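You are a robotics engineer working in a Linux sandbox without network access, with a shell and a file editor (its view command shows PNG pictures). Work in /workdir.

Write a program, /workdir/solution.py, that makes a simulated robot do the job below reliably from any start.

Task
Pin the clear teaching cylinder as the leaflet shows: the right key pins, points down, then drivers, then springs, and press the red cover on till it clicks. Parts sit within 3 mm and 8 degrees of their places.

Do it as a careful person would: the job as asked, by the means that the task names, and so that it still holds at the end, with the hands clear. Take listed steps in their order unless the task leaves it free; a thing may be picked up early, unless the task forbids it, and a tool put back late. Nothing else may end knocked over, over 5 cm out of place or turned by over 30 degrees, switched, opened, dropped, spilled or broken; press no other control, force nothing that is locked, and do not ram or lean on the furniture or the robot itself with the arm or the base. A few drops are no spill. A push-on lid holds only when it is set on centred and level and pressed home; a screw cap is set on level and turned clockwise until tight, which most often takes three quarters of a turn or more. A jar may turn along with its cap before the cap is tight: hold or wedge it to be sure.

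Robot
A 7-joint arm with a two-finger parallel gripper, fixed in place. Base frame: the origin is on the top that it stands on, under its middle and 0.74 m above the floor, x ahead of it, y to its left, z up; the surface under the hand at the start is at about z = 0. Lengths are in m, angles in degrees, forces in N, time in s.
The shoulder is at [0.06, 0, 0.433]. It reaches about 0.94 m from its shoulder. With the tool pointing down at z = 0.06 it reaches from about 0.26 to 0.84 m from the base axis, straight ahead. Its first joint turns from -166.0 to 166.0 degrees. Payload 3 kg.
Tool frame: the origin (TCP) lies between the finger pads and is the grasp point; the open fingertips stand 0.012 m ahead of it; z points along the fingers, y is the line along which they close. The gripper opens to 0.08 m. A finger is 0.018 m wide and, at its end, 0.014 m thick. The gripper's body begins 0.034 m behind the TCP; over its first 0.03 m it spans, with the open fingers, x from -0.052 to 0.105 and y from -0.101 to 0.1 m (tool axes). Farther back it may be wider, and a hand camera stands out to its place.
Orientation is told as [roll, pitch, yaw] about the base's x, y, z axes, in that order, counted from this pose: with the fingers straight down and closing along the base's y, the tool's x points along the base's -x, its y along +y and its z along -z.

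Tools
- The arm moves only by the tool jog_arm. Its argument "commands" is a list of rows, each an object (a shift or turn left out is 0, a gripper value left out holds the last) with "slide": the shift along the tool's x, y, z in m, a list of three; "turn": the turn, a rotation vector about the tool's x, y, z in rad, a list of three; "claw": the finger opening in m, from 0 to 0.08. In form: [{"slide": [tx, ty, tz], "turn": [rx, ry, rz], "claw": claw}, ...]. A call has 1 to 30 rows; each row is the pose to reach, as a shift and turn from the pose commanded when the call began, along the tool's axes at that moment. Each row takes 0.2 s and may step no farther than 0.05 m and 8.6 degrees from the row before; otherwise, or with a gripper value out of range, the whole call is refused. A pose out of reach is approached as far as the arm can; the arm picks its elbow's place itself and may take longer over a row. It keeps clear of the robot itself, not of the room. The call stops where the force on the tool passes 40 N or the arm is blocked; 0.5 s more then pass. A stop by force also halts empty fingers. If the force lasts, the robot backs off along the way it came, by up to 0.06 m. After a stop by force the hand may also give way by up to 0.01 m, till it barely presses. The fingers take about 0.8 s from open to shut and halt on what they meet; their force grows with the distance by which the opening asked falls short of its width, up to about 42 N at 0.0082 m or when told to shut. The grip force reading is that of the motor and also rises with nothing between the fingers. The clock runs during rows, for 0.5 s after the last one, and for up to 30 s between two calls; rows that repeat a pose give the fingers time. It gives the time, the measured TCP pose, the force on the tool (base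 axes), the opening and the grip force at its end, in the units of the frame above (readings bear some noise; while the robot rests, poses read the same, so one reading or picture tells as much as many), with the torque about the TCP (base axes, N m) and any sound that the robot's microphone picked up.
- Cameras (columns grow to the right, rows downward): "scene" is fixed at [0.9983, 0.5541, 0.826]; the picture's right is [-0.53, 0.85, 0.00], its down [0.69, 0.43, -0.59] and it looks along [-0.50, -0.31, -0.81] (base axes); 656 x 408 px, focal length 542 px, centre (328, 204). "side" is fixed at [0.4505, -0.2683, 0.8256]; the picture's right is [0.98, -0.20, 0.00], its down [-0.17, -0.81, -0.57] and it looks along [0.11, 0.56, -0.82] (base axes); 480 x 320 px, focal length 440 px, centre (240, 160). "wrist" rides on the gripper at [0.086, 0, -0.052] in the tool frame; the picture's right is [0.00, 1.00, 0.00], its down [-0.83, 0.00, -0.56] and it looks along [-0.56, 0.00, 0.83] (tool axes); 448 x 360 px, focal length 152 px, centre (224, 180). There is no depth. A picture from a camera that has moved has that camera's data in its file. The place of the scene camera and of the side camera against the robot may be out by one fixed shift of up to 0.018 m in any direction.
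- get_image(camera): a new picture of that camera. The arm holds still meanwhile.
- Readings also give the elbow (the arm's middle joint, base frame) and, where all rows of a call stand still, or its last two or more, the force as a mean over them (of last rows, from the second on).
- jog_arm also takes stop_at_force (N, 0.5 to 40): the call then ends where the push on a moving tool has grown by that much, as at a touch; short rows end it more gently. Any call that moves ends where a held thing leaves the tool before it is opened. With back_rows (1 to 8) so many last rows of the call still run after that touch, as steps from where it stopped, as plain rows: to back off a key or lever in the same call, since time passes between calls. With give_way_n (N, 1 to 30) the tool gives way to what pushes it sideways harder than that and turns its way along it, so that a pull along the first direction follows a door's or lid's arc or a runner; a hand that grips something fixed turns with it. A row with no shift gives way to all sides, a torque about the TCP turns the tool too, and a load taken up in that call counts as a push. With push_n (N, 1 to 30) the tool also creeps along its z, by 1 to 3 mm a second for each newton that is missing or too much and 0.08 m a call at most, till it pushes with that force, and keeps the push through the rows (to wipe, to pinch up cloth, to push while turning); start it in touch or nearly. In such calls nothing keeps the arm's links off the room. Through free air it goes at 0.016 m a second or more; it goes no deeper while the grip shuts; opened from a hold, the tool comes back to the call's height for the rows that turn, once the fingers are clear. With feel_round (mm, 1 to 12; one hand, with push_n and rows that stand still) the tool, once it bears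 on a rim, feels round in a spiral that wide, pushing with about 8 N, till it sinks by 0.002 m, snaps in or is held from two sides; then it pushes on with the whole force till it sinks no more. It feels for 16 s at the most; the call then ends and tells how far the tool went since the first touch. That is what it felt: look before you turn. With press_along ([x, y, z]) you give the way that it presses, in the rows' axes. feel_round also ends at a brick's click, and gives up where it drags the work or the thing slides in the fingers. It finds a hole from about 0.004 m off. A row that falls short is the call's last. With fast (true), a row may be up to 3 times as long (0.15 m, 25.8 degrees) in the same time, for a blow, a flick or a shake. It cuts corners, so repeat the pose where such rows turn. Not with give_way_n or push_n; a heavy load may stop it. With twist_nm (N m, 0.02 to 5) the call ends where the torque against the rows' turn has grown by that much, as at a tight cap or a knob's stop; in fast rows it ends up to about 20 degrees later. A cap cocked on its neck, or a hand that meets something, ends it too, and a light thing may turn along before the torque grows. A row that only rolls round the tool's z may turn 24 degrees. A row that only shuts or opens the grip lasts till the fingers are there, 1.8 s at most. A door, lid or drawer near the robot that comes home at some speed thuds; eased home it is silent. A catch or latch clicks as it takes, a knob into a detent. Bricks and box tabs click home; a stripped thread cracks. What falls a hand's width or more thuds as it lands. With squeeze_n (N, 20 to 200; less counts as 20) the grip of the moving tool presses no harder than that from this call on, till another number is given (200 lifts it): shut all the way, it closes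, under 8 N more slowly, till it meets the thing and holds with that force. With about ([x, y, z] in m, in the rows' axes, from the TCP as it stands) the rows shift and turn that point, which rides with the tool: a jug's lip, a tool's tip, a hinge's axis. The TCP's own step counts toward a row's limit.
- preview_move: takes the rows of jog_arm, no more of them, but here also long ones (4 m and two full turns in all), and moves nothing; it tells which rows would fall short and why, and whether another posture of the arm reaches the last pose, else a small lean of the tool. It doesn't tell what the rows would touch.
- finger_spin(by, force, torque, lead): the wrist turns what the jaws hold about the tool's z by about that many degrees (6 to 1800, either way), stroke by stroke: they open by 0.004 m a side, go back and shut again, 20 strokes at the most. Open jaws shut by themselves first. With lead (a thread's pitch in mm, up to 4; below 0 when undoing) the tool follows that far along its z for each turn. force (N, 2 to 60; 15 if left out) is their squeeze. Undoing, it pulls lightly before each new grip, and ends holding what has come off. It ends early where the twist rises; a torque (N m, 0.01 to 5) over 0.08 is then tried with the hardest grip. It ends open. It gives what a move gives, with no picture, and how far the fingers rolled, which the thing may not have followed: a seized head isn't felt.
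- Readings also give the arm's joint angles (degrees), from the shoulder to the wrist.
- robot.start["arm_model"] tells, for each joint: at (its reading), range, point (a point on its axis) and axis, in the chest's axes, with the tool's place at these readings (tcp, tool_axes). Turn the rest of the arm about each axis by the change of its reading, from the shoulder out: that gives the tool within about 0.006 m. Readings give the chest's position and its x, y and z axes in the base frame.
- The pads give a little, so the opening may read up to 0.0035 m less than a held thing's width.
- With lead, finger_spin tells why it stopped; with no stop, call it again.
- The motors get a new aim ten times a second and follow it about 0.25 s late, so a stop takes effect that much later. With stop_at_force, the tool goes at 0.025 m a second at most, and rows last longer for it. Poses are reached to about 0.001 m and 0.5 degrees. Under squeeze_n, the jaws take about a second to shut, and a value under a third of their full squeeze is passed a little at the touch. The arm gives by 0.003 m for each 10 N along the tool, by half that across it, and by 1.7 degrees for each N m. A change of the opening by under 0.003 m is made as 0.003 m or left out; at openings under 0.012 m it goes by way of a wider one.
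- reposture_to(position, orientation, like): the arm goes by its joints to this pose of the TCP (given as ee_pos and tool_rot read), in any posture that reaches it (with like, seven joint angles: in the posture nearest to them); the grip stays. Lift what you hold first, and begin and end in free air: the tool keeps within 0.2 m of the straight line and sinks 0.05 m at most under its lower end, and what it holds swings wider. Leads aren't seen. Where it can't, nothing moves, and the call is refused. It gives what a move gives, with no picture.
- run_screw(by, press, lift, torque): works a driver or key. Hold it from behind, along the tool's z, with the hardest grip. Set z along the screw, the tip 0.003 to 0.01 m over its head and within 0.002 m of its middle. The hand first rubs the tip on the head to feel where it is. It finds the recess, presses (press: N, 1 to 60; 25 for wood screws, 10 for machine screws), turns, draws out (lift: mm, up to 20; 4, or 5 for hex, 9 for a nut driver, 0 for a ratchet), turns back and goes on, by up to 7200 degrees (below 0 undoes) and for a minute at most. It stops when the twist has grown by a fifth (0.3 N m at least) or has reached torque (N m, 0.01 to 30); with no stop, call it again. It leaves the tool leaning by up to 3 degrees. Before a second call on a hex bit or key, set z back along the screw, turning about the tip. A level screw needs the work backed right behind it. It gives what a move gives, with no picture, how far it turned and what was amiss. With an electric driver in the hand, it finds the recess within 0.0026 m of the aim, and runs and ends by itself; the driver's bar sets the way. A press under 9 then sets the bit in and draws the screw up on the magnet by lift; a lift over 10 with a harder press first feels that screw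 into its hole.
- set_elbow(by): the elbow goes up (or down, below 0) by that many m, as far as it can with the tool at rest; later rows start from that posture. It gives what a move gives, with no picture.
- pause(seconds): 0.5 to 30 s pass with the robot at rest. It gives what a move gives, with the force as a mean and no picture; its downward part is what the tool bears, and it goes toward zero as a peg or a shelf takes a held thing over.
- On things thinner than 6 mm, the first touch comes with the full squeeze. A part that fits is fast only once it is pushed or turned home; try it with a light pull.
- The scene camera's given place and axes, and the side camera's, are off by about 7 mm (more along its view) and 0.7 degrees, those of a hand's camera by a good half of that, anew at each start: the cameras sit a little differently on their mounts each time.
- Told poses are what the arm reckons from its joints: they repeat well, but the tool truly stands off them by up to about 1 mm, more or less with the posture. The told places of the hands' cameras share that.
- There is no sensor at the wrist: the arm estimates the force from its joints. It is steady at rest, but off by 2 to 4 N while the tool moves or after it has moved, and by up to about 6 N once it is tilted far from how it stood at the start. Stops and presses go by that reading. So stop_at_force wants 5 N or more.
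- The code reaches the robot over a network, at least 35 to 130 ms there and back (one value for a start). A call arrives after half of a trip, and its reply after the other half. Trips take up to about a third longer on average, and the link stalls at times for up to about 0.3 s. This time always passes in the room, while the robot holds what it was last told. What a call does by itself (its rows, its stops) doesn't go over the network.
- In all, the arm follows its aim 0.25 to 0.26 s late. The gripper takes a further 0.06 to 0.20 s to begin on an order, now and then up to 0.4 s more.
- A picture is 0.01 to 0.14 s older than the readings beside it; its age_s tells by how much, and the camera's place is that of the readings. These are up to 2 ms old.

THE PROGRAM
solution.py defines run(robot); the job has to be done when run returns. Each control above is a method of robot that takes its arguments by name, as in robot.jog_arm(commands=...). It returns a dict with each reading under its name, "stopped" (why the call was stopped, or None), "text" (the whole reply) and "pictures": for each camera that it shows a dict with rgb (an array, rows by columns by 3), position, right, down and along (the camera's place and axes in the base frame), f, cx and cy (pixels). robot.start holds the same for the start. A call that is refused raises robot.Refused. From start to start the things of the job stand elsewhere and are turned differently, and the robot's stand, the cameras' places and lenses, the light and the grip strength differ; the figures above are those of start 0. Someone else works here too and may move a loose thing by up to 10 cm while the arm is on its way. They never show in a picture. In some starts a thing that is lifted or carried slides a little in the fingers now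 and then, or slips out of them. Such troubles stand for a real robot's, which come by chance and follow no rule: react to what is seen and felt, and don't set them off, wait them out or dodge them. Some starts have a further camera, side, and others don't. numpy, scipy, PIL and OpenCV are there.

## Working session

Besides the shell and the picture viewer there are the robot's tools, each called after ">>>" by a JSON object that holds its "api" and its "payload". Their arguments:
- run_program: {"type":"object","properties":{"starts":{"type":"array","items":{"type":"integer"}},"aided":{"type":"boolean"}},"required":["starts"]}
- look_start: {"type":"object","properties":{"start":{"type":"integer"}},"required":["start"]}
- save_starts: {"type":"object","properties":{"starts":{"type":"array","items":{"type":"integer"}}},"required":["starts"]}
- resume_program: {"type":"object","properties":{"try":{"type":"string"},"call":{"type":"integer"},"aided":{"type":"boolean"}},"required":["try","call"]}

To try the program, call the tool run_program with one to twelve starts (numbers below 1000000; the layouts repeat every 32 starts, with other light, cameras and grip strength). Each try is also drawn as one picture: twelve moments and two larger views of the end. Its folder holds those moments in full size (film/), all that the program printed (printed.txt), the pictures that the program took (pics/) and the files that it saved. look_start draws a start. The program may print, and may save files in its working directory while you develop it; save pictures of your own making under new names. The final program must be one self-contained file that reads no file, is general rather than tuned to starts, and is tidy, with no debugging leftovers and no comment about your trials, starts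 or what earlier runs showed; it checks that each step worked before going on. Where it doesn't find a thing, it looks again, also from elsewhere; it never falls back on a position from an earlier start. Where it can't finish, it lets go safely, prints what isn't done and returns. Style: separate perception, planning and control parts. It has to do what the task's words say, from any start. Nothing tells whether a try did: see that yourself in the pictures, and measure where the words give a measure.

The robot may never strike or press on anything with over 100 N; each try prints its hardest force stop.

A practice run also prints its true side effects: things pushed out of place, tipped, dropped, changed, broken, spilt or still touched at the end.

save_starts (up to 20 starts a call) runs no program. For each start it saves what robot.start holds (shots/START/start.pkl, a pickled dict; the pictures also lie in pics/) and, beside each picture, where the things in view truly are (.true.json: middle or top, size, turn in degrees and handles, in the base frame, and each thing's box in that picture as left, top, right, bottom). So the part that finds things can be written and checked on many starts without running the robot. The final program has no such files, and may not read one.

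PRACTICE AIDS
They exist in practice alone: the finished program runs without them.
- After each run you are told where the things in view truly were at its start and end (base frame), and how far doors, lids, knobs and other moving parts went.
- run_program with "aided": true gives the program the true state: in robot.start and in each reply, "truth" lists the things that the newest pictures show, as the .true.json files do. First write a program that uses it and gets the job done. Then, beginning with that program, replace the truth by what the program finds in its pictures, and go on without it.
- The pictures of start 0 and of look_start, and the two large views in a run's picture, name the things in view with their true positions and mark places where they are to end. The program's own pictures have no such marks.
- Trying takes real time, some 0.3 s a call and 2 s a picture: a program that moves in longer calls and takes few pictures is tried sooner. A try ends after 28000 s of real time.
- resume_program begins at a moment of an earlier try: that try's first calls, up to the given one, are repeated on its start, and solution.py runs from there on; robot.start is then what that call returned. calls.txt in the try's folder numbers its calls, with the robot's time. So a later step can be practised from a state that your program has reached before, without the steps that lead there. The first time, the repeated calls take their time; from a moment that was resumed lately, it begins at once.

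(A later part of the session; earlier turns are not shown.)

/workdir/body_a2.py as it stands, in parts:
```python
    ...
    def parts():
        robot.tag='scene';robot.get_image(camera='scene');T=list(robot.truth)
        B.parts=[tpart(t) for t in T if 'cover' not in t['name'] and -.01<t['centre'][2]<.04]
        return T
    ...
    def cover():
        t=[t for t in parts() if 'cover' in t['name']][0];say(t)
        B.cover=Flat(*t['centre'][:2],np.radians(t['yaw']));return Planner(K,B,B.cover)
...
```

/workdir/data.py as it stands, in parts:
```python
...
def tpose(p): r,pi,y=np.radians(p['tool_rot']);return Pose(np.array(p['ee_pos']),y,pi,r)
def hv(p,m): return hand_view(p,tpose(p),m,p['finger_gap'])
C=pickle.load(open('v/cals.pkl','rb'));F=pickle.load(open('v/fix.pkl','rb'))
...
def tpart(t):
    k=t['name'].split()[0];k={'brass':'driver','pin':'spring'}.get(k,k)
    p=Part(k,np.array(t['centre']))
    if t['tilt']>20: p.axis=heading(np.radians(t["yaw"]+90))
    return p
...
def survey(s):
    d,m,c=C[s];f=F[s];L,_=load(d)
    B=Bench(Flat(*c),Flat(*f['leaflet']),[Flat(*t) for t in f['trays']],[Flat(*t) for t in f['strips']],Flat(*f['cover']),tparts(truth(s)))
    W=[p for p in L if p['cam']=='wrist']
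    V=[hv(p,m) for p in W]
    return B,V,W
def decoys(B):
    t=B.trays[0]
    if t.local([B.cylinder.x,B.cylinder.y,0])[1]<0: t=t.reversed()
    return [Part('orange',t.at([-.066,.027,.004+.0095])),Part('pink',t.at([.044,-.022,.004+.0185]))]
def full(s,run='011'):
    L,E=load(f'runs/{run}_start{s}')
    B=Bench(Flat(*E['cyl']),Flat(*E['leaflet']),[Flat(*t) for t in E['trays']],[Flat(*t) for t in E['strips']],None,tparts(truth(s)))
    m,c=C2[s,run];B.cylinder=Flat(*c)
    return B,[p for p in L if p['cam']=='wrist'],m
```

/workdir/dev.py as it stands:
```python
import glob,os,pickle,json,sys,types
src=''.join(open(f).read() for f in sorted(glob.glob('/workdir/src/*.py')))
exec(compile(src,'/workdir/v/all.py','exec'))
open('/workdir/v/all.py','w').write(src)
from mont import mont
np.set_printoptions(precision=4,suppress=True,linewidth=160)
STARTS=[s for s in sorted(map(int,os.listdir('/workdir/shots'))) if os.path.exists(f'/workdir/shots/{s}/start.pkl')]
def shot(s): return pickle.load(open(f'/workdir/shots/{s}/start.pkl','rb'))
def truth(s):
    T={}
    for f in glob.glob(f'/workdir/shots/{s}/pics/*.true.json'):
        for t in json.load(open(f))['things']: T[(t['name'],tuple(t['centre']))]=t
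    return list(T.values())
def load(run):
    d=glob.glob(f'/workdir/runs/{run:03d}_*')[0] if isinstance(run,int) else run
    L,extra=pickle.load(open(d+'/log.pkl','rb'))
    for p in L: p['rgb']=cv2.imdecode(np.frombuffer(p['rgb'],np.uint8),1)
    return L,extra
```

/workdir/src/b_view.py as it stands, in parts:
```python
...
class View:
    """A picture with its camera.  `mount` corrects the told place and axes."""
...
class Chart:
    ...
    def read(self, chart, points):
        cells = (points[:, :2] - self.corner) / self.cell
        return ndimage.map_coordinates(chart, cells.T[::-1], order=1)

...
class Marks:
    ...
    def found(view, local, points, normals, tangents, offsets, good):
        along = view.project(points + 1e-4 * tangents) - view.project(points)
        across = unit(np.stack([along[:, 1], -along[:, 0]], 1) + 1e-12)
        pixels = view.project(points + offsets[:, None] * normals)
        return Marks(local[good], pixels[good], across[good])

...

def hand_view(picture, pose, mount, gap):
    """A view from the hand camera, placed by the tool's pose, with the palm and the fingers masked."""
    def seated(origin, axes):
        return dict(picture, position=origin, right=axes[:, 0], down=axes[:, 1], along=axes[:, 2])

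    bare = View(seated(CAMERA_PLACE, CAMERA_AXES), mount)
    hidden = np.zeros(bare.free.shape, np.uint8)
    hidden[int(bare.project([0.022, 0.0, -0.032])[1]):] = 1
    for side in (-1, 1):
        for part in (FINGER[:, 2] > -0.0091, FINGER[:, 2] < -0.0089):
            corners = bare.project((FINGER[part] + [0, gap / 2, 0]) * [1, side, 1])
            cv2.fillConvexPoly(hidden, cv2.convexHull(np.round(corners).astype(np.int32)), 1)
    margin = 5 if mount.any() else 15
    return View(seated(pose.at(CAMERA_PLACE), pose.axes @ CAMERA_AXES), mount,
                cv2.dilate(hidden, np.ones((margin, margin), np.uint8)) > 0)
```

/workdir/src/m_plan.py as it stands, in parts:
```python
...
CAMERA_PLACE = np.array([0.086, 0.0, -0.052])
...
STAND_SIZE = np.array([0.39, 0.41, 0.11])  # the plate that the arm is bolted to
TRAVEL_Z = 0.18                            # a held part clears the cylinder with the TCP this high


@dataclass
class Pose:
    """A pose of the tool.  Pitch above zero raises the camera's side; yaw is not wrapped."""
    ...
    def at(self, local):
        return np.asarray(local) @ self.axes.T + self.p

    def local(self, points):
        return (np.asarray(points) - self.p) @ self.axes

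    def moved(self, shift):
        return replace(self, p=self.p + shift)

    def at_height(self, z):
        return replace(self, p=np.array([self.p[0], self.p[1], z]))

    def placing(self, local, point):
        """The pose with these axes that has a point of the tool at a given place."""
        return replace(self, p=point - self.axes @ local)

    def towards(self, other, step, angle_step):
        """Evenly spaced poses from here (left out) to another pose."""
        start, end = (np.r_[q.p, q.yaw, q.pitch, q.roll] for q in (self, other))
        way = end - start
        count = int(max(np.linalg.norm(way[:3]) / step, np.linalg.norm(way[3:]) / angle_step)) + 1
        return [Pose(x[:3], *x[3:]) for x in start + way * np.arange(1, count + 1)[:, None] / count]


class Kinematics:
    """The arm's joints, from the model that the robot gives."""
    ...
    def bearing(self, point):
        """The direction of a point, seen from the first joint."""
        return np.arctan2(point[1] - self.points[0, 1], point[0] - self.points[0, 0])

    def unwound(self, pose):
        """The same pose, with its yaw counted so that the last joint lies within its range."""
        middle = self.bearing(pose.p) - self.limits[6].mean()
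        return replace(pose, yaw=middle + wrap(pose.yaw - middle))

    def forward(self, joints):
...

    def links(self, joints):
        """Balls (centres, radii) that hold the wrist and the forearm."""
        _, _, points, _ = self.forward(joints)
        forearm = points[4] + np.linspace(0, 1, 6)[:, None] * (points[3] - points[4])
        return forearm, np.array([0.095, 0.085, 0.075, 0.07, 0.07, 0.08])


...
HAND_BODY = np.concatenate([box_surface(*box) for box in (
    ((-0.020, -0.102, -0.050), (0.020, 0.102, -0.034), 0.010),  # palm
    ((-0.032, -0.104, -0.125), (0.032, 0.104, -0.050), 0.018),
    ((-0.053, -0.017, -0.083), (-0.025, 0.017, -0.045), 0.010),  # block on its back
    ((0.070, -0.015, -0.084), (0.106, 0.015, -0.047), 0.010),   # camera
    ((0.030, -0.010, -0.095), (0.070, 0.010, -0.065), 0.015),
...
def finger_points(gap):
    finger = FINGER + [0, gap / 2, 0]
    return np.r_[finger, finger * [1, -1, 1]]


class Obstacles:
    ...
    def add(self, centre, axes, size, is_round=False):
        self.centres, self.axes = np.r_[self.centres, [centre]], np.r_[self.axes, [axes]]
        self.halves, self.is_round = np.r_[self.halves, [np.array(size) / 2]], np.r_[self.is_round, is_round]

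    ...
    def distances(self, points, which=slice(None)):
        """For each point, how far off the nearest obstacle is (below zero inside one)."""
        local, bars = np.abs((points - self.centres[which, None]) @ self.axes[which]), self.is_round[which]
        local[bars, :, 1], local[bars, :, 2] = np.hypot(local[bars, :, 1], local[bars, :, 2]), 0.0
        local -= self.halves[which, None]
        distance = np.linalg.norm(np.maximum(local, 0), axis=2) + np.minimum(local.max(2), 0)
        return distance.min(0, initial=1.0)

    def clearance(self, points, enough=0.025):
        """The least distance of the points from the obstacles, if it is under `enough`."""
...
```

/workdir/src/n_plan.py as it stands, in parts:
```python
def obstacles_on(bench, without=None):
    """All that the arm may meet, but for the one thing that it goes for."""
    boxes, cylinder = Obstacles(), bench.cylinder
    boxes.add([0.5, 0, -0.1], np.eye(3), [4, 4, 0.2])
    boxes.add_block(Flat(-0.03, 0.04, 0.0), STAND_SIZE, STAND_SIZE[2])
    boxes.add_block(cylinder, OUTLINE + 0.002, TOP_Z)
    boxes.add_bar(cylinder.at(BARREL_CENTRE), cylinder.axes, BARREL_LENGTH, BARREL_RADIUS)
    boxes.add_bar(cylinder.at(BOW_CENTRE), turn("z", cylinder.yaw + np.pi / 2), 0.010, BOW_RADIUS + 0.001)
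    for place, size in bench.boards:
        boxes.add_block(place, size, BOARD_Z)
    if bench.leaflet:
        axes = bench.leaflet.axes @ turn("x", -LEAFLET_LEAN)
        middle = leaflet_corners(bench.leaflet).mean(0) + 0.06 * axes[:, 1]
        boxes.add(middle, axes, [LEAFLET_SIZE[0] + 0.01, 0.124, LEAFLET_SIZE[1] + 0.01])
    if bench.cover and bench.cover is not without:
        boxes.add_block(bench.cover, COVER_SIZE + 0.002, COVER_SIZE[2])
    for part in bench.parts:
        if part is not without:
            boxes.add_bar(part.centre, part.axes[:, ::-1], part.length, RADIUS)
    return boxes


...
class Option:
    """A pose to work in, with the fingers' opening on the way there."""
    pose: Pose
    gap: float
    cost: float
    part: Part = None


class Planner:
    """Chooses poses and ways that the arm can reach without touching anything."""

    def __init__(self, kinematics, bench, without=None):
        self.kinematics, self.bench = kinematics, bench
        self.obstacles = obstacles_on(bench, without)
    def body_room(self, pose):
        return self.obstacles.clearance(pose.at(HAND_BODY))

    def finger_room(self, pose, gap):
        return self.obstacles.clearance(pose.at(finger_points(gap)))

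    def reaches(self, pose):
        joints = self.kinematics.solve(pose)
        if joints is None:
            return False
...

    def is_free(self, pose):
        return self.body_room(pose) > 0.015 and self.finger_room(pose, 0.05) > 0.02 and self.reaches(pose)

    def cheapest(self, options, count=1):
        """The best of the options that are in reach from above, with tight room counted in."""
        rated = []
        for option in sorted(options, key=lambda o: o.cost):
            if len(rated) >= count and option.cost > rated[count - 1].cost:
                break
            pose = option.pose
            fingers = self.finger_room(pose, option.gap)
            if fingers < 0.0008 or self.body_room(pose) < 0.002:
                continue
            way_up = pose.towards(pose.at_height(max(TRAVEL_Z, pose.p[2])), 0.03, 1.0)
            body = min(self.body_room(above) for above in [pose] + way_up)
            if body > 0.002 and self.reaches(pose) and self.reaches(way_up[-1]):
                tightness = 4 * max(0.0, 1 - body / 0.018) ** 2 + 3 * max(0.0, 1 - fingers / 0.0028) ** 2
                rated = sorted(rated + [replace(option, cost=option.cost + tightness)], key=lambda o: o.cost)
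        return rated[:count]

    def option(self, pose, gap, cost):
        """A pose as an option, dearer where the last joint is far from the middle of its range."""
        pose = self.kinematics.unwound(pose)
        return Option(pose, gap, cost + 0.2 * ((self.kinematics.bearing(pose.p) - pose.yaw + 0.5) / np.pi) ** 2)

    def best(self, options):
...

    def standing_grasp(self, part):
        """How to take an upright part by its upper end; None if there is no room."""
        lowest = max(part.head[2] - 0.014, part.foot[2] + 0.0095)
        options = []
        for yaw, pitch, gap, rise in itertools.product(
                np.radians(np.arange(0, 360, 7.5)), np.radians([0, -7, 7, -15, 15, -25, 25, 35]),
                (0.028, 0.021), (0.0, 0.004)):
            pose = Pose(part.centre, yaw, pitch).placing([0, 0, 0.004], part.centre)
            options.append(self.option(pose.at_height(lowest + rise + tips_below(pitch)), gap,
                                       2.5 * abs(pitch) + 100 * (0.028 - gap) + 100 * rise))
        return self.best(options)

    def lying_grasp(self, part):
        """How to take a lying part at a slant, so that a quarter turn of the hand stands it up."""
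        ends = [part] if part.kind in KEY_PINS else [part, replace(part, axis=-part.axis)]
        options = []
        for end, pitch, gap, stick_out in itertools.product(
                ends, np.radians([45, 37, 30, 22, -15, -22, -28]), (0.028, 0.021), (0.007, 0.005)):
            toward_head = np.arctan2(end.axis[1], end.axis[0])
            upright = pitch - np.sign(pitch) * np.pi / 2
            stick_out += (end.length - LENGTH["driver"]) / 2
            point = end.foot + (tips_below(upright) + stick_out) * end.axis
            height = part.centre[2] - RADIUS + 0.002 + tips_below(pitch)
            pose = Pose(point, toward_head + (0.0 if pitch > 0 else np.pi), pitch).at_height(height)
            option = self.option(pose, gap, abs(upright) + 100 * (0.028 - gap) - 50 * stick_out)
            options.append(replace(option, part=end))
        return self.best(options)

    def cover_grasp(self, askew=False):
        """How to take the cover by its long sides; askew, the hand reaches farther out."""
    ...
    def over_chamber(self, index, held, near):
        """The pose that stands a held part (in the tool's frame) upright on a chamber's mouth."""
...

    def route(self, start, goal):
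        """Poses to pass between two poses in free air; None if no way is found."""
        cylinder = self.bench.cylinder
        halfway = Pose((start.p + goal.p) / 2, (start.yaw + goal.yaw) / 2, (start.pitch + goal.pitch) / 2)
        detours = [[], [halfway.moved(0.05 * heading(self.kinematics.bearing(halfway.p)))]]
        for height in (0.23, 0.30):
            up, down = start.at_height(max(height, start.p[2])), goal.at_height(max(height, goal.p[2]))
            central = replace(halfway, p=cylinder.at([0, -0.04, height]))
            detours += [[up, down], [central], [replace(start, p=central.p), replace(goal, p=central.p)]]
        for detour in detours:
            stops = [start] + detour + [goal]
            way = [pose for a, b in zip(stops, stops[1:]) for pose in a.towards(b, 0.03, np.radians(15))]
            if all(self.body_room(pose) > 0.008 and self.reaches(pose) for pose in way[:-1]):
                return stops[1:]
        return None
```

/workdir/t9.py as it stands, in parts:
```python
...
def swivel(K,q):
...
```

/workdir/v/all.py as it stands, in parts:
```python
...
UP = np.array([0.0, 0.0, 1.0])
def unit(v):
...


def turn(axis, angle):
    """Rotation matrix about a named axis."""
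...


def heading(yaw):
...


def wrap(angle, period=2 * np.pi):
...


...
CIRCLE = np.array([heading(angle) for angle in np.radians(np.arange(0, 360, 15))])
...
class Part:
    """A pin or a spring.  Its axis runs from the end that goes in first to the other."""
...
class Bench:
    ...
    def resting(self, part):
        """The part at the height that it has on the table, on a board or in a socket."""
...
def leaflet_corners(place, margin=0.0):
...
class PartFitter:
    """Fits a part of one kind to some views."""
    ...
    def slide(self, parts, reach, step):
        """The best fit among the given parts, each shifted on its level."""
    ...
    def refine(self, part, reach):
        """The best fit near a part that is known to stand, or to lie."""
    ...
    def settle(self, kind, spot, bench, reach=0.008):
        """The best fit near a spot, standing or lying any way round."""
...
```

View /workdir/v/a.png

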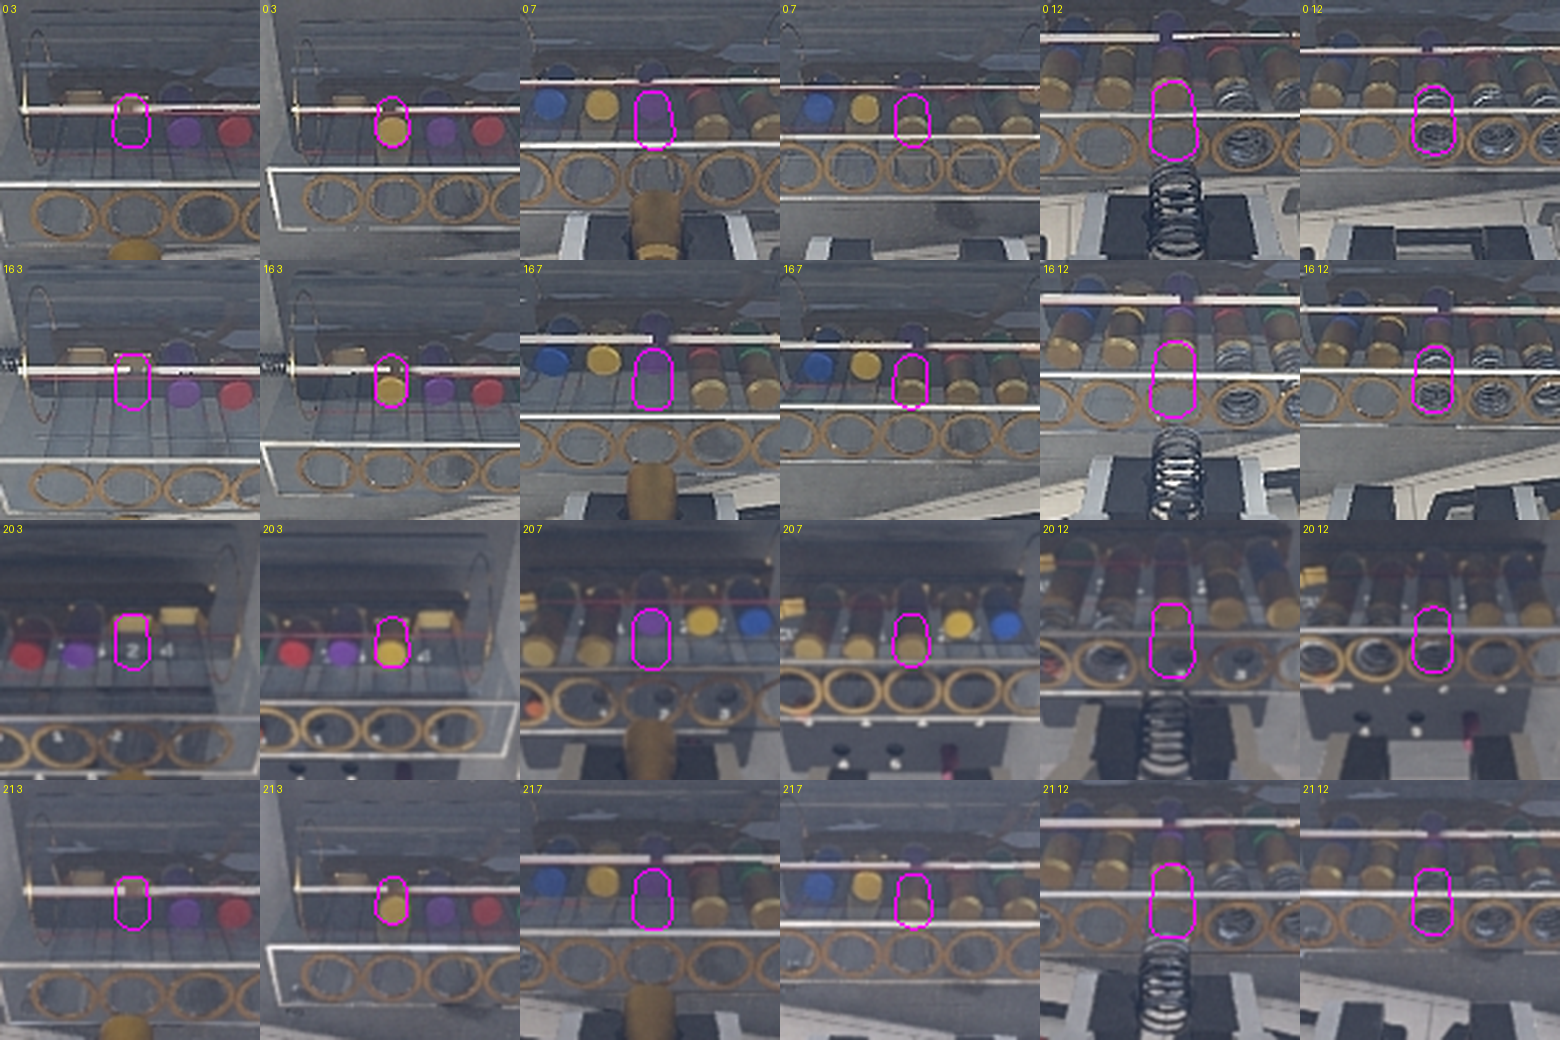

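```bash
cd /workdir && cat > t33.py <<'E'
import re,numpy as np,glob
for f in sorted(glob.glob('runs/011_*/out.txt')):
    E=[];T=[]
    for l in open(f):
        m=re.match(r'\s+go (\S+).*? (True|False) \[(.*?)\] \[(.*?)\]',l)
        if m: E.append([float(x) for x in m[3].split()+m[4].split()] if m[2]=='True' else [np.nan]*6);T.append(m[1])
    E=np.array(E);T=np.array(T)
    print(f,'sd',np.nanstd(E[np.nanmax(abs(E),1)<3],0).round(2),'mean',np.nanmean(E,0).round(2))
    for a,b in(('hover','near'),('pre','down'),('near','in'),('above','pre')):
        i=np.where((T[:-1]==a)&(T[1:]==b))[0];x,y=E[i,:2].ravel(),E[i+1,:2].ravel();k=np.isfinite(x+y)
        print('   ',a,b,k.sum(),'corr %.2f'%np.corrcoef(x[k],y[k])[0,1],'sd %.2f %.2f'%(x[k].std(),y[k].std()),end='')
    print()
E
python3 t33.py 2>/dev/null; cat runs/011_start0/printed.txt | tail -5; grep -h feel runs/011_*/out.txt | cut -c1-110; sed -n 24,30p runs/011_start0/calls.txt | cut -c1-200
```

```text
runs/011_start0/out.txt sd [0.5  0.45 0.46 0.19 0.16 0.18] mean [-0.02 -0.    0.02  0.   -0.01 -0.  ]
    hover near 30 corr -0.41 sd 0.47 0.39    pre down 30 corr -0.63 sd 0.49 0.44    near in 6 corr 0.70 sd 0.35 0.25    above pre 30 corr -0.33 sd 0.44 0.49
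runs/011_start16/out.txt sd [0.46 0.44 0.49 0.17 0.16 0.19] mean [-0.05  0.01 -0.01  0.    0.01 -0.01]
    hover near 30 corr -0.43 sd 0.56 0.27    pre down 30 corr -0.39 sd 0.44 0.33    near in 24 corr 0.08 sd 0.27 0.33    above pre 30 corr -0.29 sd 0.47 0.44
runs/011_start20/out.txt sd [0.44 0.42 0.47 0.17 0.18 0.19] mean [-0.   -0.05 -0.01  0.    0.    0.02]
    hover near 28 corr -0.21 sd 0.52 0.38    pre down 28 corr -0.30 sd 0.44 0.33    near in 4 corr 0.00 sd 0.36 0.41    above pre 32 corr -0.09 sd 0.54 0.42
runs/011_start21/out.txt sd [0.46 0.47 0.47 0.14 0.17 0.17] mean [-0.01 -0.   -0.02  0.02  0.01  0.01]
    hover near 30 corr -0.66 sd 0.46 0.49    pre down 30 corr -0.67 sd 0.48 0.41    near in 4 corr -0.14 sd 0.16 0.46    above pre 26 corr -0.03 sd 0.38 0.49
  feel [ 0.5  0.6 -0.1] 3.7 stopped in row 3: it sank and bears again, or is held from two sides; the commande
  feel [ 0.5  0.4 -0.1] 2.8 stopped in row 3: it sank and bears again, or is held from two sides; the commande
  feel [-0.5  1.6 -0.1] 4.4 stopped in row 3: it sank and bears again, or is held from two sides; the commande
  feel [-0.3  0.7 -0.1] 3.6 stopped in row 3: it sank and bears again, or is held from two sides; the commande
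  feel [0.  1.5 0. ] 2.8 stopped in row 3: it sank and bears again, or is held from two sides; the commanded p
  feel [-0.3  1.5 -0. ] 3.0 stopped in row 3: it sank and bears again, or is held from two sides; the commande
  feel [-0.4  0.9  0. ] 3.0 stopped in row 3: it sank and bears again, or is held from two sides; the commande
  feel [-0.3  2.   0. ] 5.1 stopped in row 3: it sank and bears again, or is held from two sides; the commande
  feel [-0.2  1.  -0.1] 4.2 stopped in row 3: it sank and bears again, or is held from two sides; the commande
  feel [ 0.1  0.6 -0.1] 3.3 stopped in row 3: it sank and bears again, or is held from two sides; the commande
  feel [-0.8  1.2  0.1] 4.9 stopped in row 3: it sank and bears again, or is held from two sides; the commande
  feel [-0.5  0.4 -0.1] 2.8 stopped in row 3: it sank and bears again, or is held from two sides; the commande
  feel [ 0.2 -0.7 -0.4] 4.4 stopped in row 3: the force on the tool passed its limit at 40 N (the readings are
  feel [ 1.3  0.6 -0.3] 3.0 stopped in row 3: it sank and bears again, or is held from two sides; the commande
  feel [ 0.  -0.2 -1.1] 14.1 stopped in row 3: it sank and bears again, or is held from two sides; the command
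  feel [ 0.2 -1.5 -0.7] 2.7 stopped in row 3: the force on the tool passed its limit at 40 N (the readings are
  feel [-1.   0.4 -0.4] 2.8 stopped in row 3: it sank and bears again, or is held from two sides; the commande
  feel [-0.6  1.1 -0.6] 3.4 stopped in row 3: the force on the tool passed its limit at 40 N (the readings are
  feel [-0.5  0.2  0.1] 3.1 stopped in row 3: it sank and bears again, or is held from two sides; the commande
  feel [-0.   1.4 -0.2] 3.3 stopped in row 3: the force on the tool passed its limit at 40 N (the readings are
  feel [-0.2  1.  -0.6] 2.4 stopped in row 3: the force on the tool passed its limit at 40 N (the readings are
  feel [ 0.1  1.1 -0.3] 2.9 stopped in row 3: it sank and bears again, or is held from two sides; the commande
  feel [-0.9  1.2 -0.2] 2.9 stopped in row 3: it sank and bears again, or is held from two sides; the commande
  feel [-0.1  1.3 -0.4] 3.0 stopped in row 3: it sank and bears again, or is held from two sides; the commande
  feel [-1.1  1.3 -0.4] 4.3 stopped in row 3: it sank and bears again, or is held from two sides; the commande
  feel [-1.1  1.3 -0.6] 4.4 stopped in row 3: it sank and bears again, or is held from two sides; the commande
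  feel [ 0.2  1.7 -0.4] 4.4 stopped in row 3: it sank and bears again, or is held from two sides; the commande
  feel [-1.2  0.8 -0.4] 3.1 stopped in row 3: it sank and bears again, or is held from two sides; the commande
  feel [ 1.3  1.1 -7.2] 6.3 stopped in row 3: it sank and bears again, or is held from two sides; the commande
  feel [-1.2  0.9 -0.2] 3.1 stopped in row 3: it sank and bears again, or is held from two sides; the commande
  feel [-0.3  0.4 -0.2] 4.1 stopped in row 3: it sank and bears again, or is held from two sides; the commande
  feel [-2.2 -0.3 -0.5] 3.9 stopped in row 3: it sank and bears again, or is held from two sides; the commande
  feel [-1.6 -0.2 -0.4] 3.5 stopped in row 3: it sank and bears again, or is held from two sides; the commande
  feel [-0.7 -0.3  0. ] 2.6 stopped in row 3: it sank and bears again, or is held from two sides; the commande
  feel [-1.2  0.1 -0.5] 11.0 stopped in row 3: it sank and bears again, or is held from two sides; the command
  feel [-1.   0.1 -0.3] 2.9 stopped in row 3: it sank and bears again, or is held from two sides; the commande
  feel [-1.2  0.2 -0.5] 4.5 stopped in row 3: it sank and bears again, or is held from two sides; the commande
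  feel [-1.2  0.6 -0.3] 3.0 stopped in row 3: it sank and bears again, or is held from two sides; the commande
  feel [-2.9  0.9 -0.2] 8.6 stopped in row 3: it sank and bears again, or is held from two sides; the commande
  feel [-2.2  0.4  0.1] 4.9 stopped in row 3: it sank and bears again, or is held from two sides; the commande
24 46.6 s get_image
25 48.6 s jog_arm
26 50.0 s jog_arm
27 51.7 s jog_arm
28 53.5 s jog_arm
29 53.6 s get_image
30 54.6 s jog_arm
```

```bash
cd /workdir && sed -n '/cover above/,$p' runs/011_start16/out.txt | grep -v -E '^(joint|elbow|chest|ft_t|tool_rot|gripper_f|finger_gap|time)' | cut -c1-210 | head -48
```

```text
  go cover above True [-1.2  0.9 -0.5] [-0.1  0.2 -0.3] -18.2 F [1.7, 3.0, 2.2] gap 0.0463 [] None
  go cover pre True [-0.3 -0.5 -0.5] [ 0.1 -0.2 -0.2] -16.5 F [-0.3, 3.0, 0.4] gap 0.0463 [] None
  go  True [0.2 0.4 0.2] [-0.2 -0.2  0.3] -16.1 F [-0.6, 2.3, 1.1] gap 0.0463 [] None
0.0325
  go cover lift True [-0.3  0.2  0.4] [-0.3  0.2  0.2] -18.9 F [-0.2, 3.6, 1.6] gap 0.0325 [] None
  go cover hover True [ 0.6 -0.9 -0.6] [ 0.1  0.2 -0.5] 10.0 F [-2.2, 3.0, 3.1] gap 0.0325 [] None
{'name': 'red spring cover', 'centre': [0.515, 0.282, 0.148], 'size': [0.131, 0.033, 0.016], 'yaw': -135.0, 'tilt': 0, 'foot_top_z': [0.139, 0.156]}
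  go cover down False [ 0.3 -0.7 12.9] [-0.1  0.2 -0. ] 6.7 F [-1.5, 2.7, 0.8] gap 0.0325 [] stopped in row 11: the force on the tool changed by as much as was asked; the commanded pose now lies on the row's li
[ 0.00025535 -0.00074602 -0.00309011]
{'name': 'red spring cover', 'centre': [0.515, 0.282, 0.133], 'size': [0.131, 0.033, 0.016], 'yaw': -135.0, 'tilt': 0, 'foot_top_z': [0.124, 0.142]}
  go cover set True [ 0.9 -0.4  0.6] [ 0.1 -0.3  0.1] 21.7 F [-1.4, 3.0, 3.2] gap 0.0463 [] None
{'name': 'red spring cover', 'centre': [0.516, 0.282, 0.129], 'size': [0.131, 0.033, 0.016], 'yaw': -135.0, 'tilt': 0, 'foot_top_z': [0.121, 0.137]}
  go cover over True [-0.4  0.2  0.4] [-0.1  0.2 -0. ] 24.5 F [-3.1, 3.4, 3.9] gap 0.0 [] None
  go cover push False [ 0.2  0.5 24.5] [-0.1  0.3 -0. ] 23.1 F [-0.7, 2.1, 4.5] gap 0.0 [] stopped in row 18: the force on the tool changed by as much as was asked; the commanded pose now lies on the row's line
ee_pos: [0.5149, 0.283, 0.1495]
force: [-0.7, 2.1, 4.5]
stops so far: 1, the hardest at 40 N
stopped in row 18: the force on the tool changed by as much as was asked; the commanded pose now lies on the row's line, as far along as the tool got
{'name': 'red spring cover', 'centre': [0.516, 0.282, 0.129], 'size': [0.131, 0.033, 0.016], 'yaw': -135.0, 'tilt': 0, 'foot_top_z': [0.121, 0.137]}
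  go  True [-0.1 -0.1  0.1] [ 0.1 -0.2 -0. ] 25.0 F [0.1, 3.2, 2.2] gap 0.0 [] None
  go cover push False [ 0.1 -0.  24.6] [ 0.1 -0.2 -0. ] 23.6 F [-2.0, 2.6, 2.9] gap 0.0 [] stopped in row 22: the force on the tool changed by as much as was asked; the commanded pose now lies on the row's line
ee_pos: [0.5148, 0.2825, 0.1496]
force: [-2.0, 2.6, 2.9]
stops so far: 1, the hardest at 40 N
stopped in row 22: the force on the tool changed by as much as was asked; the commanded pose now lies on the row's line, as far along as the tool got
{'name': 'red spring cover', 'centre': [0.516, 0.283, 0.129], 'size': [0.131, 0.033, 0.016], 'yaw': -135.0, 'tilt': 0, 'foot_top_z': [0.121, 0.137]}
  go  True [-0.3 -0.4  0. ] [ 0.1 -0.2 -0. ] 25.3 F [0.6, 1.2, 2.6] gap 0.0 [] None
  go cover push False [ 0.4  0.1 24.6] [-0.1  0.2 -0. ] 23.7 F [-1.2, 0.3, 4.8] gap 0.0 ['heard: snap'] stopped in row 26: the force on the tool changed by as much as was asked; the commanded pose now lies on t
ee_pos: [0.5151, 0.2826, 0.1496]
force: [-1.2, 0.3, 4.8]
heard: snap
stops so far: 1, the hardest at 40 N
stopped in row 26: the force on the tool changed by as much as was asked; the commanded pose now lies on the row's line, as far along as the tool got
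{'name': 'red spring cover', 'centre': [0.516, 0.282, 0.129], 'size': [0.131, 0.033, 0.016], 'yaw': -135.0, 'tilt': 0, 'foot_top_z': [0.121, 0.137]}
  go  True [-0.6 -0.3 -0.7] [ 0.1 -0.1 -0. ] 25.6 F [0.3, 3.6, 1.7] gap 0.0 [] None
  go cover push False [ 0.4  0.1 24.6] [ 0.1 -0.1  0.1] 24.3 F [-1.3, 1.3, 4.5] gap 0.0 [] stopped in row 29: the force on the tool changed by as much as was asked; the commanded pose now lies on the row's line
ee_pos: [0.5151, 0.2826, 0.1496]
force: [-1.3, 1.3, 4.5]
stops so far: 1, the hardest at 40 N
stopped in row 29: the force on the tool changed by as much as was asked; the commanded pose now lies on the row's line, as far along as the tool got
{'name': 'red spring cover', 'centre': [0.516, 0.282, 0.129], 'size': [0.131, 0.033, 0.016], 'yaw': -135.0, 'tilt': 0, 'foot_top_z': [0.121, 0.137]}
  go  True [-0.2 -0.1 -0.9] [-0.2  0.3  0.1] 25.6 F [0.5, 1.5, 2.6] gap 0.0 [] None
  go end True [0.1 0.3 0.5] [ 0.1 -0.2 -0. ] 22.3 F [0.5, 3.2, 1.5] gap 0.0 [] None
{'name': 'red spring cover', 'centre': [0.516, 0.282, 0.129], 'size': [0.131, 0.033, 0.016], 'yaw': -135.0, 'tilt': 0, 'foot_top_z': [0.121, 0.137]}
```

```bash
cd /workdir && cat > t34.py <<'E'
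from data import *
from t28 import cases
bad=0
for s,t,q,vs in cases:
    B=full(s)[0] if 'B' not in dir() or s!=s0 else B;s0=s
    f=PartFitter(vs,q.kind);p=f.settle(q.kind,q.centre,B)
    ly=f.refine(f.slide([B.resting(Part(q.kind,q.centre,a)) for a in CIRCLE[:12]],.008,.002),.002)
    if not p.stands or ly.score>.8*p.score: print(s,q.kind,p.stands,round(p.score,2),round(ly.score,2))
for s in STARTS:
    t=[t for t in truth(s) if 'cover' in t['name']]
    if not t: continue
    t=t[0];c=np.array(t['centre']);r=np.hypot(*c[:2]);a=wrap(np.radians(t['yaw'])-np.arctan2(c[1],c[0]),np.pi)
    if r>.76: print(s,'r %.3f'%r,'angle to radial %.0f'%np.degrees(a),np.hypot(*(c+np.outer([-.05,.05],heading(np.radians(t['yaw']))))[:,:2].T).round(3))
E
python3 t34.py
```

```text
0 yellow True 0.51 0.41
0 spring True 0.66 0.54
0 spring True 0.53 0.43
0 spring True 0.63 0.51
0 spring True 0.58 0.49
0 spring True 0.68 0.55
16 red True 0.57 0.49
16 yellow True 0.48 0.42
16 spring True 0.64 0.52
16 spring True 0.64 0.51
16 spring True 0.58 0.49
20 red True 0.48 0.42
20 yellow True 0.44 0.35
20 spring True 0.44 0.41
20 spring False 0.42 0.42
20 spring True 0.43 0.42
21 red True 0.6 0.49
21 yellow True 0.56 0.45
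21 spring True 0.51 0.43
21 spring True 0.51 0.42
0 r 0.823 angle to radial 76 [0.812 0.836]
1 r 0.889 angle to radial -4 [0.939 0.839]
2 r 0.780 angle to radial 71 [0.765 0.798]
3 r 0.834 angle to radial -68 [0.854 0.817]
4 r 0.856 angle to radial -10 [0.905 0.807]
5 r 0.865 angle to radial -79 [0.876 0.856]
7 r 0.821 angle to radial -17 [0.773 0.868]
8 r 0.830 angle to radial -45 [0.796 0.866]
9 r 0.886 angle to radial 45 [0.852 0.922]
10 r 0.779 angle to radial -56 [0.808 0.752]
11 r 0.806 angle to radial -88 [0.809 0.806]
12 r 0.809 angle to radial -52 [0.78  0.841]
13 r 0.825 angle to radial 26 [0.781 0.871]
14 r 0.797 angle to radial -84 [0.803 0.794]
15 r 0.801 angle to radial 51 [0.771 0.833]
16 r 0.842 angle to radial -60 [0.868 0.818]
18 r 0.821 angle to radial -31 [0.864 0.778]
19 r 0.829 angle to radial -17 [0.781 0.877]
21 r 0.872 angle to radial 82 [0.867 0.88 ]
38 r 0.784 angle to radial 76 [0.773 0.797]
```

```bash
cd /workdir && python3 - <<'E'
s=open('src/n_plan.py').read()
s=s.replace('''    if bench.leaflet:
        axes = bench.leaflet.axes''','''    back = cylinder.local(leaflet_corners(bench.leaflet))[:, 1].max() + 0.03 if bench.leaflet else 0.38
    boxes.add(cylinder.at([0, back + 0.5, 0]), cylinder.axes, [4, 1, 4])  # the wall behind the leaflet
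    if bench.leaflet:
        axes = bench.leaflet.axes''')
s=s.replace('''        if part is not without:
''','''        if part is not without and (part.kind != "spring" or part.score > 0.3):
''')
s=s.replace('''    cost: float
    part: Part = None
''','''    cost: float
    part: Part = None

    def following(self, part):
        """The same grasp for the part as it is seen now, a little off the place planned for."""
        swing = 0.0 if part.stands else np.arctan2(np.cross(self.part.axis, part.axis)[2], self.part.axis @ part.axis)
        place = part.centre + turn("z", swing) @ (self.pose.p - self.part.centre)
        return replace(self, pose=replace(self.pose, p=place, yaw=self.pose.yaw + swing), part=part)
''')
s=s.replace('''        return self.body_room(pose) > 0.015 and self.finger_room(pose, 0.05) > 0.02 and self.reaches(pose)
''','''        return self.body_room(pose) > 0.015 and self.finger_room(pose, 0.08) > 0.02 and self.reaches(pose)

    def in_sight(self, pose, part):
        """Whether nothing stands between the camera and a part, just before it is taken."""
        camera = pose.moved(APPROACH * UP).at(CAMERA_PLACE)
        ray = part.centre + np.linspace(0.15, 1, 12)[:, None] * (camera - part.centre)
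        return self.obstacles.distances(ray).min() > 0.006

    def viewpoint(self, point, yaw, height):
        """A free pose with the camera straight above a point, near a yaw and a height; or None."""
        choices = sorted(itertools.product((0, 0.03, 0.06, 0.10), np.radians(np.arange(-150, 181, 30))),
                         key=lambda choice: 15 * choice[0] + abs(choice[1]))
        poses = (self.kinematics.unwound(Pose(UP, yaw + swing).placing(CAMERA_PLACE, point).at_height(height + rise))
                 for rise, swing in choices)
        return next((pose for pose in poses if self.is_free(pose)), None)
''')
s=s.replace('''                rated = sorted(rated + [replace(option, cost=option.cost + tightness)], key=lambda o: o.cost)
''','''                blind = 0.0 if option.part is None or self.in_sight(pose, option.part) else 2.0
                rated = sorted(rated + [replace(option, cost=option.cost + tightness + blind)], key=lambda o: o.cost)
''')
s=s.replace('''    def option(self, pose, gap, cost):''','''    def option(self, pose, gap, cost, part=None):''')
s=s.replace('''        return Option(pose, gap, cost + 0.2 * ((self.kinematics.bearing(pose.p) - pose.yaw + 0.5) / np.pi) ** 2)
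''','''        wound = (self.kinematics.bearing(pose.p) - pose.yaw + 0.5) / np.pi
        return Option(pose, gap, cost + 0.2 * wound ** 2, part)
''')
s=s.replace('''    def standing_grasp(self, part):
        """How to take an upright part by its upper end; None if there is no room."""''','''    def standing_grasps(self, part):
        """Ways to take an upright part by its upper end."""''')
s=s.replace('''                                       2.5 * abs(pitch) + 100 * (0.028 - gap) + 100 * rise))
        return self.best(options)

    def lying_grasp(self, part):
        """How to take a lying part at a slant, so that a quarter turn of the hand stands it up."""''','''                                       2.5 * abs(pitch) + 100 * (0.028 - gap) + 100 * rise, part))
        return options

    def lying_grasps(self, part):
        """Ways to take a lying part at a slant, so that a quarter turn of the hand stands it up."""''')
s=s.replace('''            option = self.option(pose, gap, abs(upright) + 100 * (0.028 - gap) - 50 * stick_out)
            options.append(replace(option, part=end))
        return self.best(options)
''','''            options.append(self.option(pose, gap, abs(upright) + 100 * (0.028 - gap) - 50 * stick_out, end))
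        return options

    def grasp(self, part, index):
        """The best way to take a part from which it can go into a chamber; None if there is none."""
        options = self.cheapest(self.standing_grasps(part), 3) if part.stands else self.cheapest(self.lying_grasps(part), 12)
        for option in options:
            mouth = self.over_chamber(index, option.pose.holding(option.part), option.pose)
            if mouth and self.route(option.pose, mouth):
                return option
        return None
''')
old=s[s.index('    def route(self'):]
s=s.replace(old,'''    def route(self, start, goal, load=finger_points(0.03)):
        """Poses to pass in free air, from above one pose to above another; None if no way is found."""
        start, goal = (pose.at_height(max(TRAVEL_Z, pose.p[2])) for pose in (start, goal))
        halfway = Pose((start.p + goal.p) / 2, (start.yaw + goal.yaw) / 2, (start.pitch + goal.pitch) / 2)
        detours = [[], [halfway.moved(0.05 * heading(self.kinematics.bearing(halfway.p)))]]
        for height in (0.23, 0.30):
            up, down = start.at_height(max(height, start.p[2])), goal.at_height(max(height, goal.p[2]))
            central = replace(halfway, p=self.bench.cylinder.at([0, -0.04, height]))
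            detours += [[up, down], [central], [replace(start, p=central.p), replace(goal, p=central.p)]]
        for detour in detours:
            stops = [start] + detour + [goal]
            way = [pose for a, b in zip(stops, stops[1:]) for pose in a.towards(b, 0.03, np.radians(15))]
            if all(self.obstacles.clearance(pose.at(np.r_[HAND_BODY, load])) > 0.008 and self.reaches(pose)
                   for pose in way[:-1]):
                return stops
        return None


''')
open('src/n_plan.py','w').write(s)
m=open('src/m_plan.py').read()
m=m.replace('''# a held part clears the cylinder with the TCP this high
''','''# a held part clears the cylinder with the TCP this high
APPROACH = 0.035                           # from so far above a grasp the camera takes its last look
''')
m=m.replace('''    def towards(self''','''    def holding(self, part):
        """A part in the tool's frame."""
        return replace(part, centre=self.local(part.centre), axis=part.axis @ self.axes)

    def towards(self''')
m=m.replace('''    def links(self, joints):''','''    def swivel(self, joints):
        """How far the elbow has swung from its highest place."""
        shoulder, elbow, wrist = self.forward(joints)[2][[1, 3, 5]]
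        line = unit(wrist - shoulder)
        out = unit(np.cross(line, np.cross(elbow - shoulder, line)))
        return np.arcsin(out @ unit(np.cross(UP, line)))

    def links(self, joints):''')
open('src/m_plan.py','w').write(m)
E
cat > src/p_arm.py <<'E'
# =============================================================================
# Control
# =============================================================================

class Arm:
    """Moves the tool by absolute poses and takes pictures."""

    def __init__(self, robot):
        self.robot, self.reading = robot, robot.start
        self.kinematics = Kinematics(robot.start)
        self.mount = np.zeros(6)

    @property
    def pose(self):
        roll, pitch, yaw = np.radians(self.reading["tool_rot"])
        return self.kinematics.unwound(Pose(np.array(self.reading["ee_pos"]), yaw, pitch, roll))

    @property
    def gap(self):
        return self.reading["finger_gap"]

    def follow(self, poses, claw=None, **options):
        """Go through poses, one in each row.  False if the arm was stopped."""
        start = self.pose
        rows = [{"slide": start.local(pose.p).tolist(),
                 "turn": Rotation.from_matrix(start.axes.T @ pose.axes).as_rotvec().tolist(),
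                 **({} if claw is None else {"claw": claw})} for pose in poses]
        self.reading = self.robot.jog_arm(commands=rows, **options)
        return not self.reading["stopped"]

    def move(self, *goals, step=0.04, **options):
        """Go from pose to pose in straight lines.  False if the arm didn't get there."""
        poses = [self.pose]
        for goal in goals:
            poses += poses[-1].towards(goal, step, np.radians(7.5)) + [goal]
        del poses[0]
        while poses:
            turned = np.cumsum([0] + [abs(b.yaw - a.yaw) + abs(b.pitch - a.pitch) for a, b in zip(poses, poses[1:30])])
            count = np.searchsorted(turned, np.radians(100))
            if not self.follow(poses[:count], **options) or np.linalg.norm(self.pose.p - poses[count - 1].p) > 0.006:
                return False
            del poses[:count]
            if poses:
                self.raise_elbow()
        return True

    def raise_elbow(self):
        """Turning the hand swings the elbow out, toward the wall at times; this puts it back."""
        if abs(self.kinematics.swivel(np.radians(self.reading["joint angles"]))) > np.radians(18):
            self.reading = self.robot.set_elbow(by=0.15)

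    def lower(self, goal, force=5, step=0.0015):
        """Go straight down to a pose, gently.  False if the tool met something before."""
        return self.move(goal.at_height(self.pose.p[2] - 0.0005), goal, step=step, stop_at_force=force)

    def feel_round(self, width, push):
        down = self.pose.axes.T @ -UP
        self.follow([self.pose] * 3, push_n=push, feel_round=width, press_along=down.tolist())

    def grip(self, claw, **options):
        self.follow([self.pose], claw, **options)

    def shoot(self):
        """A picture from the hand, with the pose and the opening that go with it."""
        return self.robot.get_image(camera="wrist")["pictures"]["wrist"], self.pose, self.gap

    def look(self):
        return hand_view(*self.shoot(), self.mount)

    def look_from_room(self):
        """New views from the fixed cameras."""
        cameras = [name for name in ("scene", "side") if name in self.robot.start["pictures"]]
        return [View(self.robot.get_image(camera=name)["pictures"][name]) for name in cameras]


E
sed -i 's/def hand_view(picture, pose, mount, gap)/def hand_view(picture, pose, gap, mount)/' src/b_view.py; sed -i "s/return hand_view(p,tpose(p),m,p\['finger_gap'\])/return hand_view(p,tpose(p),p['finger_gap'],m)/; s/    p=Part(k,np.array(t\['centre'\]))/    p=Part(k,np.array(t['centre']),score=1.)/" data.py
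cat > t35.py <<'E'
from data import *
import time
for s in C:
    B,V,W=survey(s);K=Kinematics(shot(s));B.parts+=decoys(B);o=[];t0=time.time()
    for p in B.parts[:-2]:
        P=Planner(K,B,p);g=P.grasp(p,2)
        if g is None: o.append(p.kind+' NONE');continue
        vp=P.viewpoint(p.centre,g.pose.yaw,.16)
        x=(round(np.degrees(g.pose.pitch)),round(g.gap*1e3),bool(P.in_sight(g.pose,p)),vp and round(np.degrees(wrap(vp.yaw-g.pose.yaw))),vp and round(float(vp.p[2]),2))
        if x!=(0,28,True,0,.16): o.append('%s%s%s'%(p.kind[:2],'' if p.stands else '_',x))
    B.parts=decoys(B);P=Planner(K,B,B.cover);g=P.cover_grasp()
    print(s,'%.1f'%(time.time()-t0),*o,'cover',g and (np.degrees(g.pose.pitch).round(),(B.cover.local(g.pose.p)[0]*1e3).round()))
E
python3 t35.py
```

```text
1 1.5 gr(0, 28, True, 0, 0.19) sp(0, 28, True, 60, 0.16) sp(0, 28, True, 30, 0.16) ye(0, 28, True, 0, 0.19) dr(0, 28, True, -30, 0.16) cover (np.float64(-10.0), np.float64(36.0))
10 5.5 gr(0, 28, True, 0, 0.19) sp(0, 28, True, 60, 0.16) re(0, 28, True, 0, 0.19) dr(7, 28, True, 0, 0.16) dr(15, 28, True, 0, 0.16) sp(-7, 28, True, 0, 0.16) dr(15, 28, True, 0, 0.16) sp(7, 28, True, 0, 0.16) dr(-7, 28, True, 0, 0.16) sp_(30, 28, True, 0, 0.16) cover (np.float64(0.0), np.float64(0.0))
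13 3.1 sp(0, 28, True, 30, 0.16) re(0, 28, True, 0, 0.19) sp(-7, 28, True, 60, 0.16) dr(15, 28, True, 0, 0.16) sp_(-15, 28, True, 0, 0.16) ye(0, 28, True, 0, 0.19) dr(-25, 28, True, 90, 0.16) sp(-7, 28, True, 0, 0.19) dr(-15, 28, True, 0, 0.16) cover (np.float64(-20.0), np.float64(-3.0))
14 2.6 gr(-7, 28, True, 0, 0.19) re(-7, 28, True, 0, 0.19) ye(-7, 28, True, 0, 0.19) dr(-7, 28, True, 0, 0.16) dr(-7, 28, True, -60, 0.16) sp_(22, 28, True, 0, 0.16) cover (np.float64(0.0), np.float64(0.0))
15 1.6 gr(0, 28, True, 0, 0.19) sp(0, 28, True, 60, 0.16) ye(0, 28, True, 0, 0.19) dr(7, 28, True, 0, 0.16) cover (np.float64(0.0), np.float64(0.0))
16 1.6 gr(-7, 28, True, 0, 0.19) re(-7, 28, True, 0, 0.19) ye(-7, 28, True, 0, 0.16) dr(7, 28, True, 0, 0.16) sp_(-22, 28, True, 0, 0.19) cover (np.float64(10.0), np.float64(1.0))
17 5.2 gr(-7, 28, True, 0, 0.19) dr(-7, 28, True, 90, 0.16) re(-7, 28, True, 0, 0.19) dr(0, 28, True, 30, 0.16) dr(0, 28, True, 30, 0.16) sp(7, 28, True, 0, 0.16) ye(-7, 28, True, 0, 0.19) dr(0, 28, True, -60, 0.16) sp(-15, 28, True, 0, 0.16) cover (np.float64(0.0), np.float64(0.0))
20 4.0 dr(0, 28, True, 0, 0.19) sp_(37, 28, True, 0, 0.16) re(-7, 28, True, 0, 0.19) sp(7, 28, True, 0, 0.16) ye(-7, 28, True, 0, 0.19) sp(7, 28, True, 0, 0.16) cover (np.float64(0.0), np.float64(0.0))
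21 2.5 sp(0, 28, True, 30, 0.16) sp(0, 28, True, 30, 0.16) sp(0, 28, True, 60, 0.16) sp(0, 28, True, 0, 0.19) cover None
38 6.9 gr(-7, 28, True, 0, 0.19) sp(0, 28, True, 60, 0.16) re(-7, 28, True, 0, 0.19) dr(-7, 28, True, 0, 0.16) ye(-7, 28, True, 0, 0.19) dr(-15, 28, True, -90, 0.16) sp_(22, 28, True, 0, 0.16) dr(15, 28, True, 0, 0.16) cover (np.float64(0.0), np.float64(0.0))
4 1.9 sp(0, 28, True, 60, 0.16) re(0, 28, True, 0, 0.19) cover None
8 2.7 gr(0, 28, True, 0, 0.19) re(-7, 28, True, 0, 0.19) ye(0, 28, True, 0, 0.19) sp(25, 28, True, 0, 0.16) cover (np.float64(-10.0), np.float64(-1.0))
```

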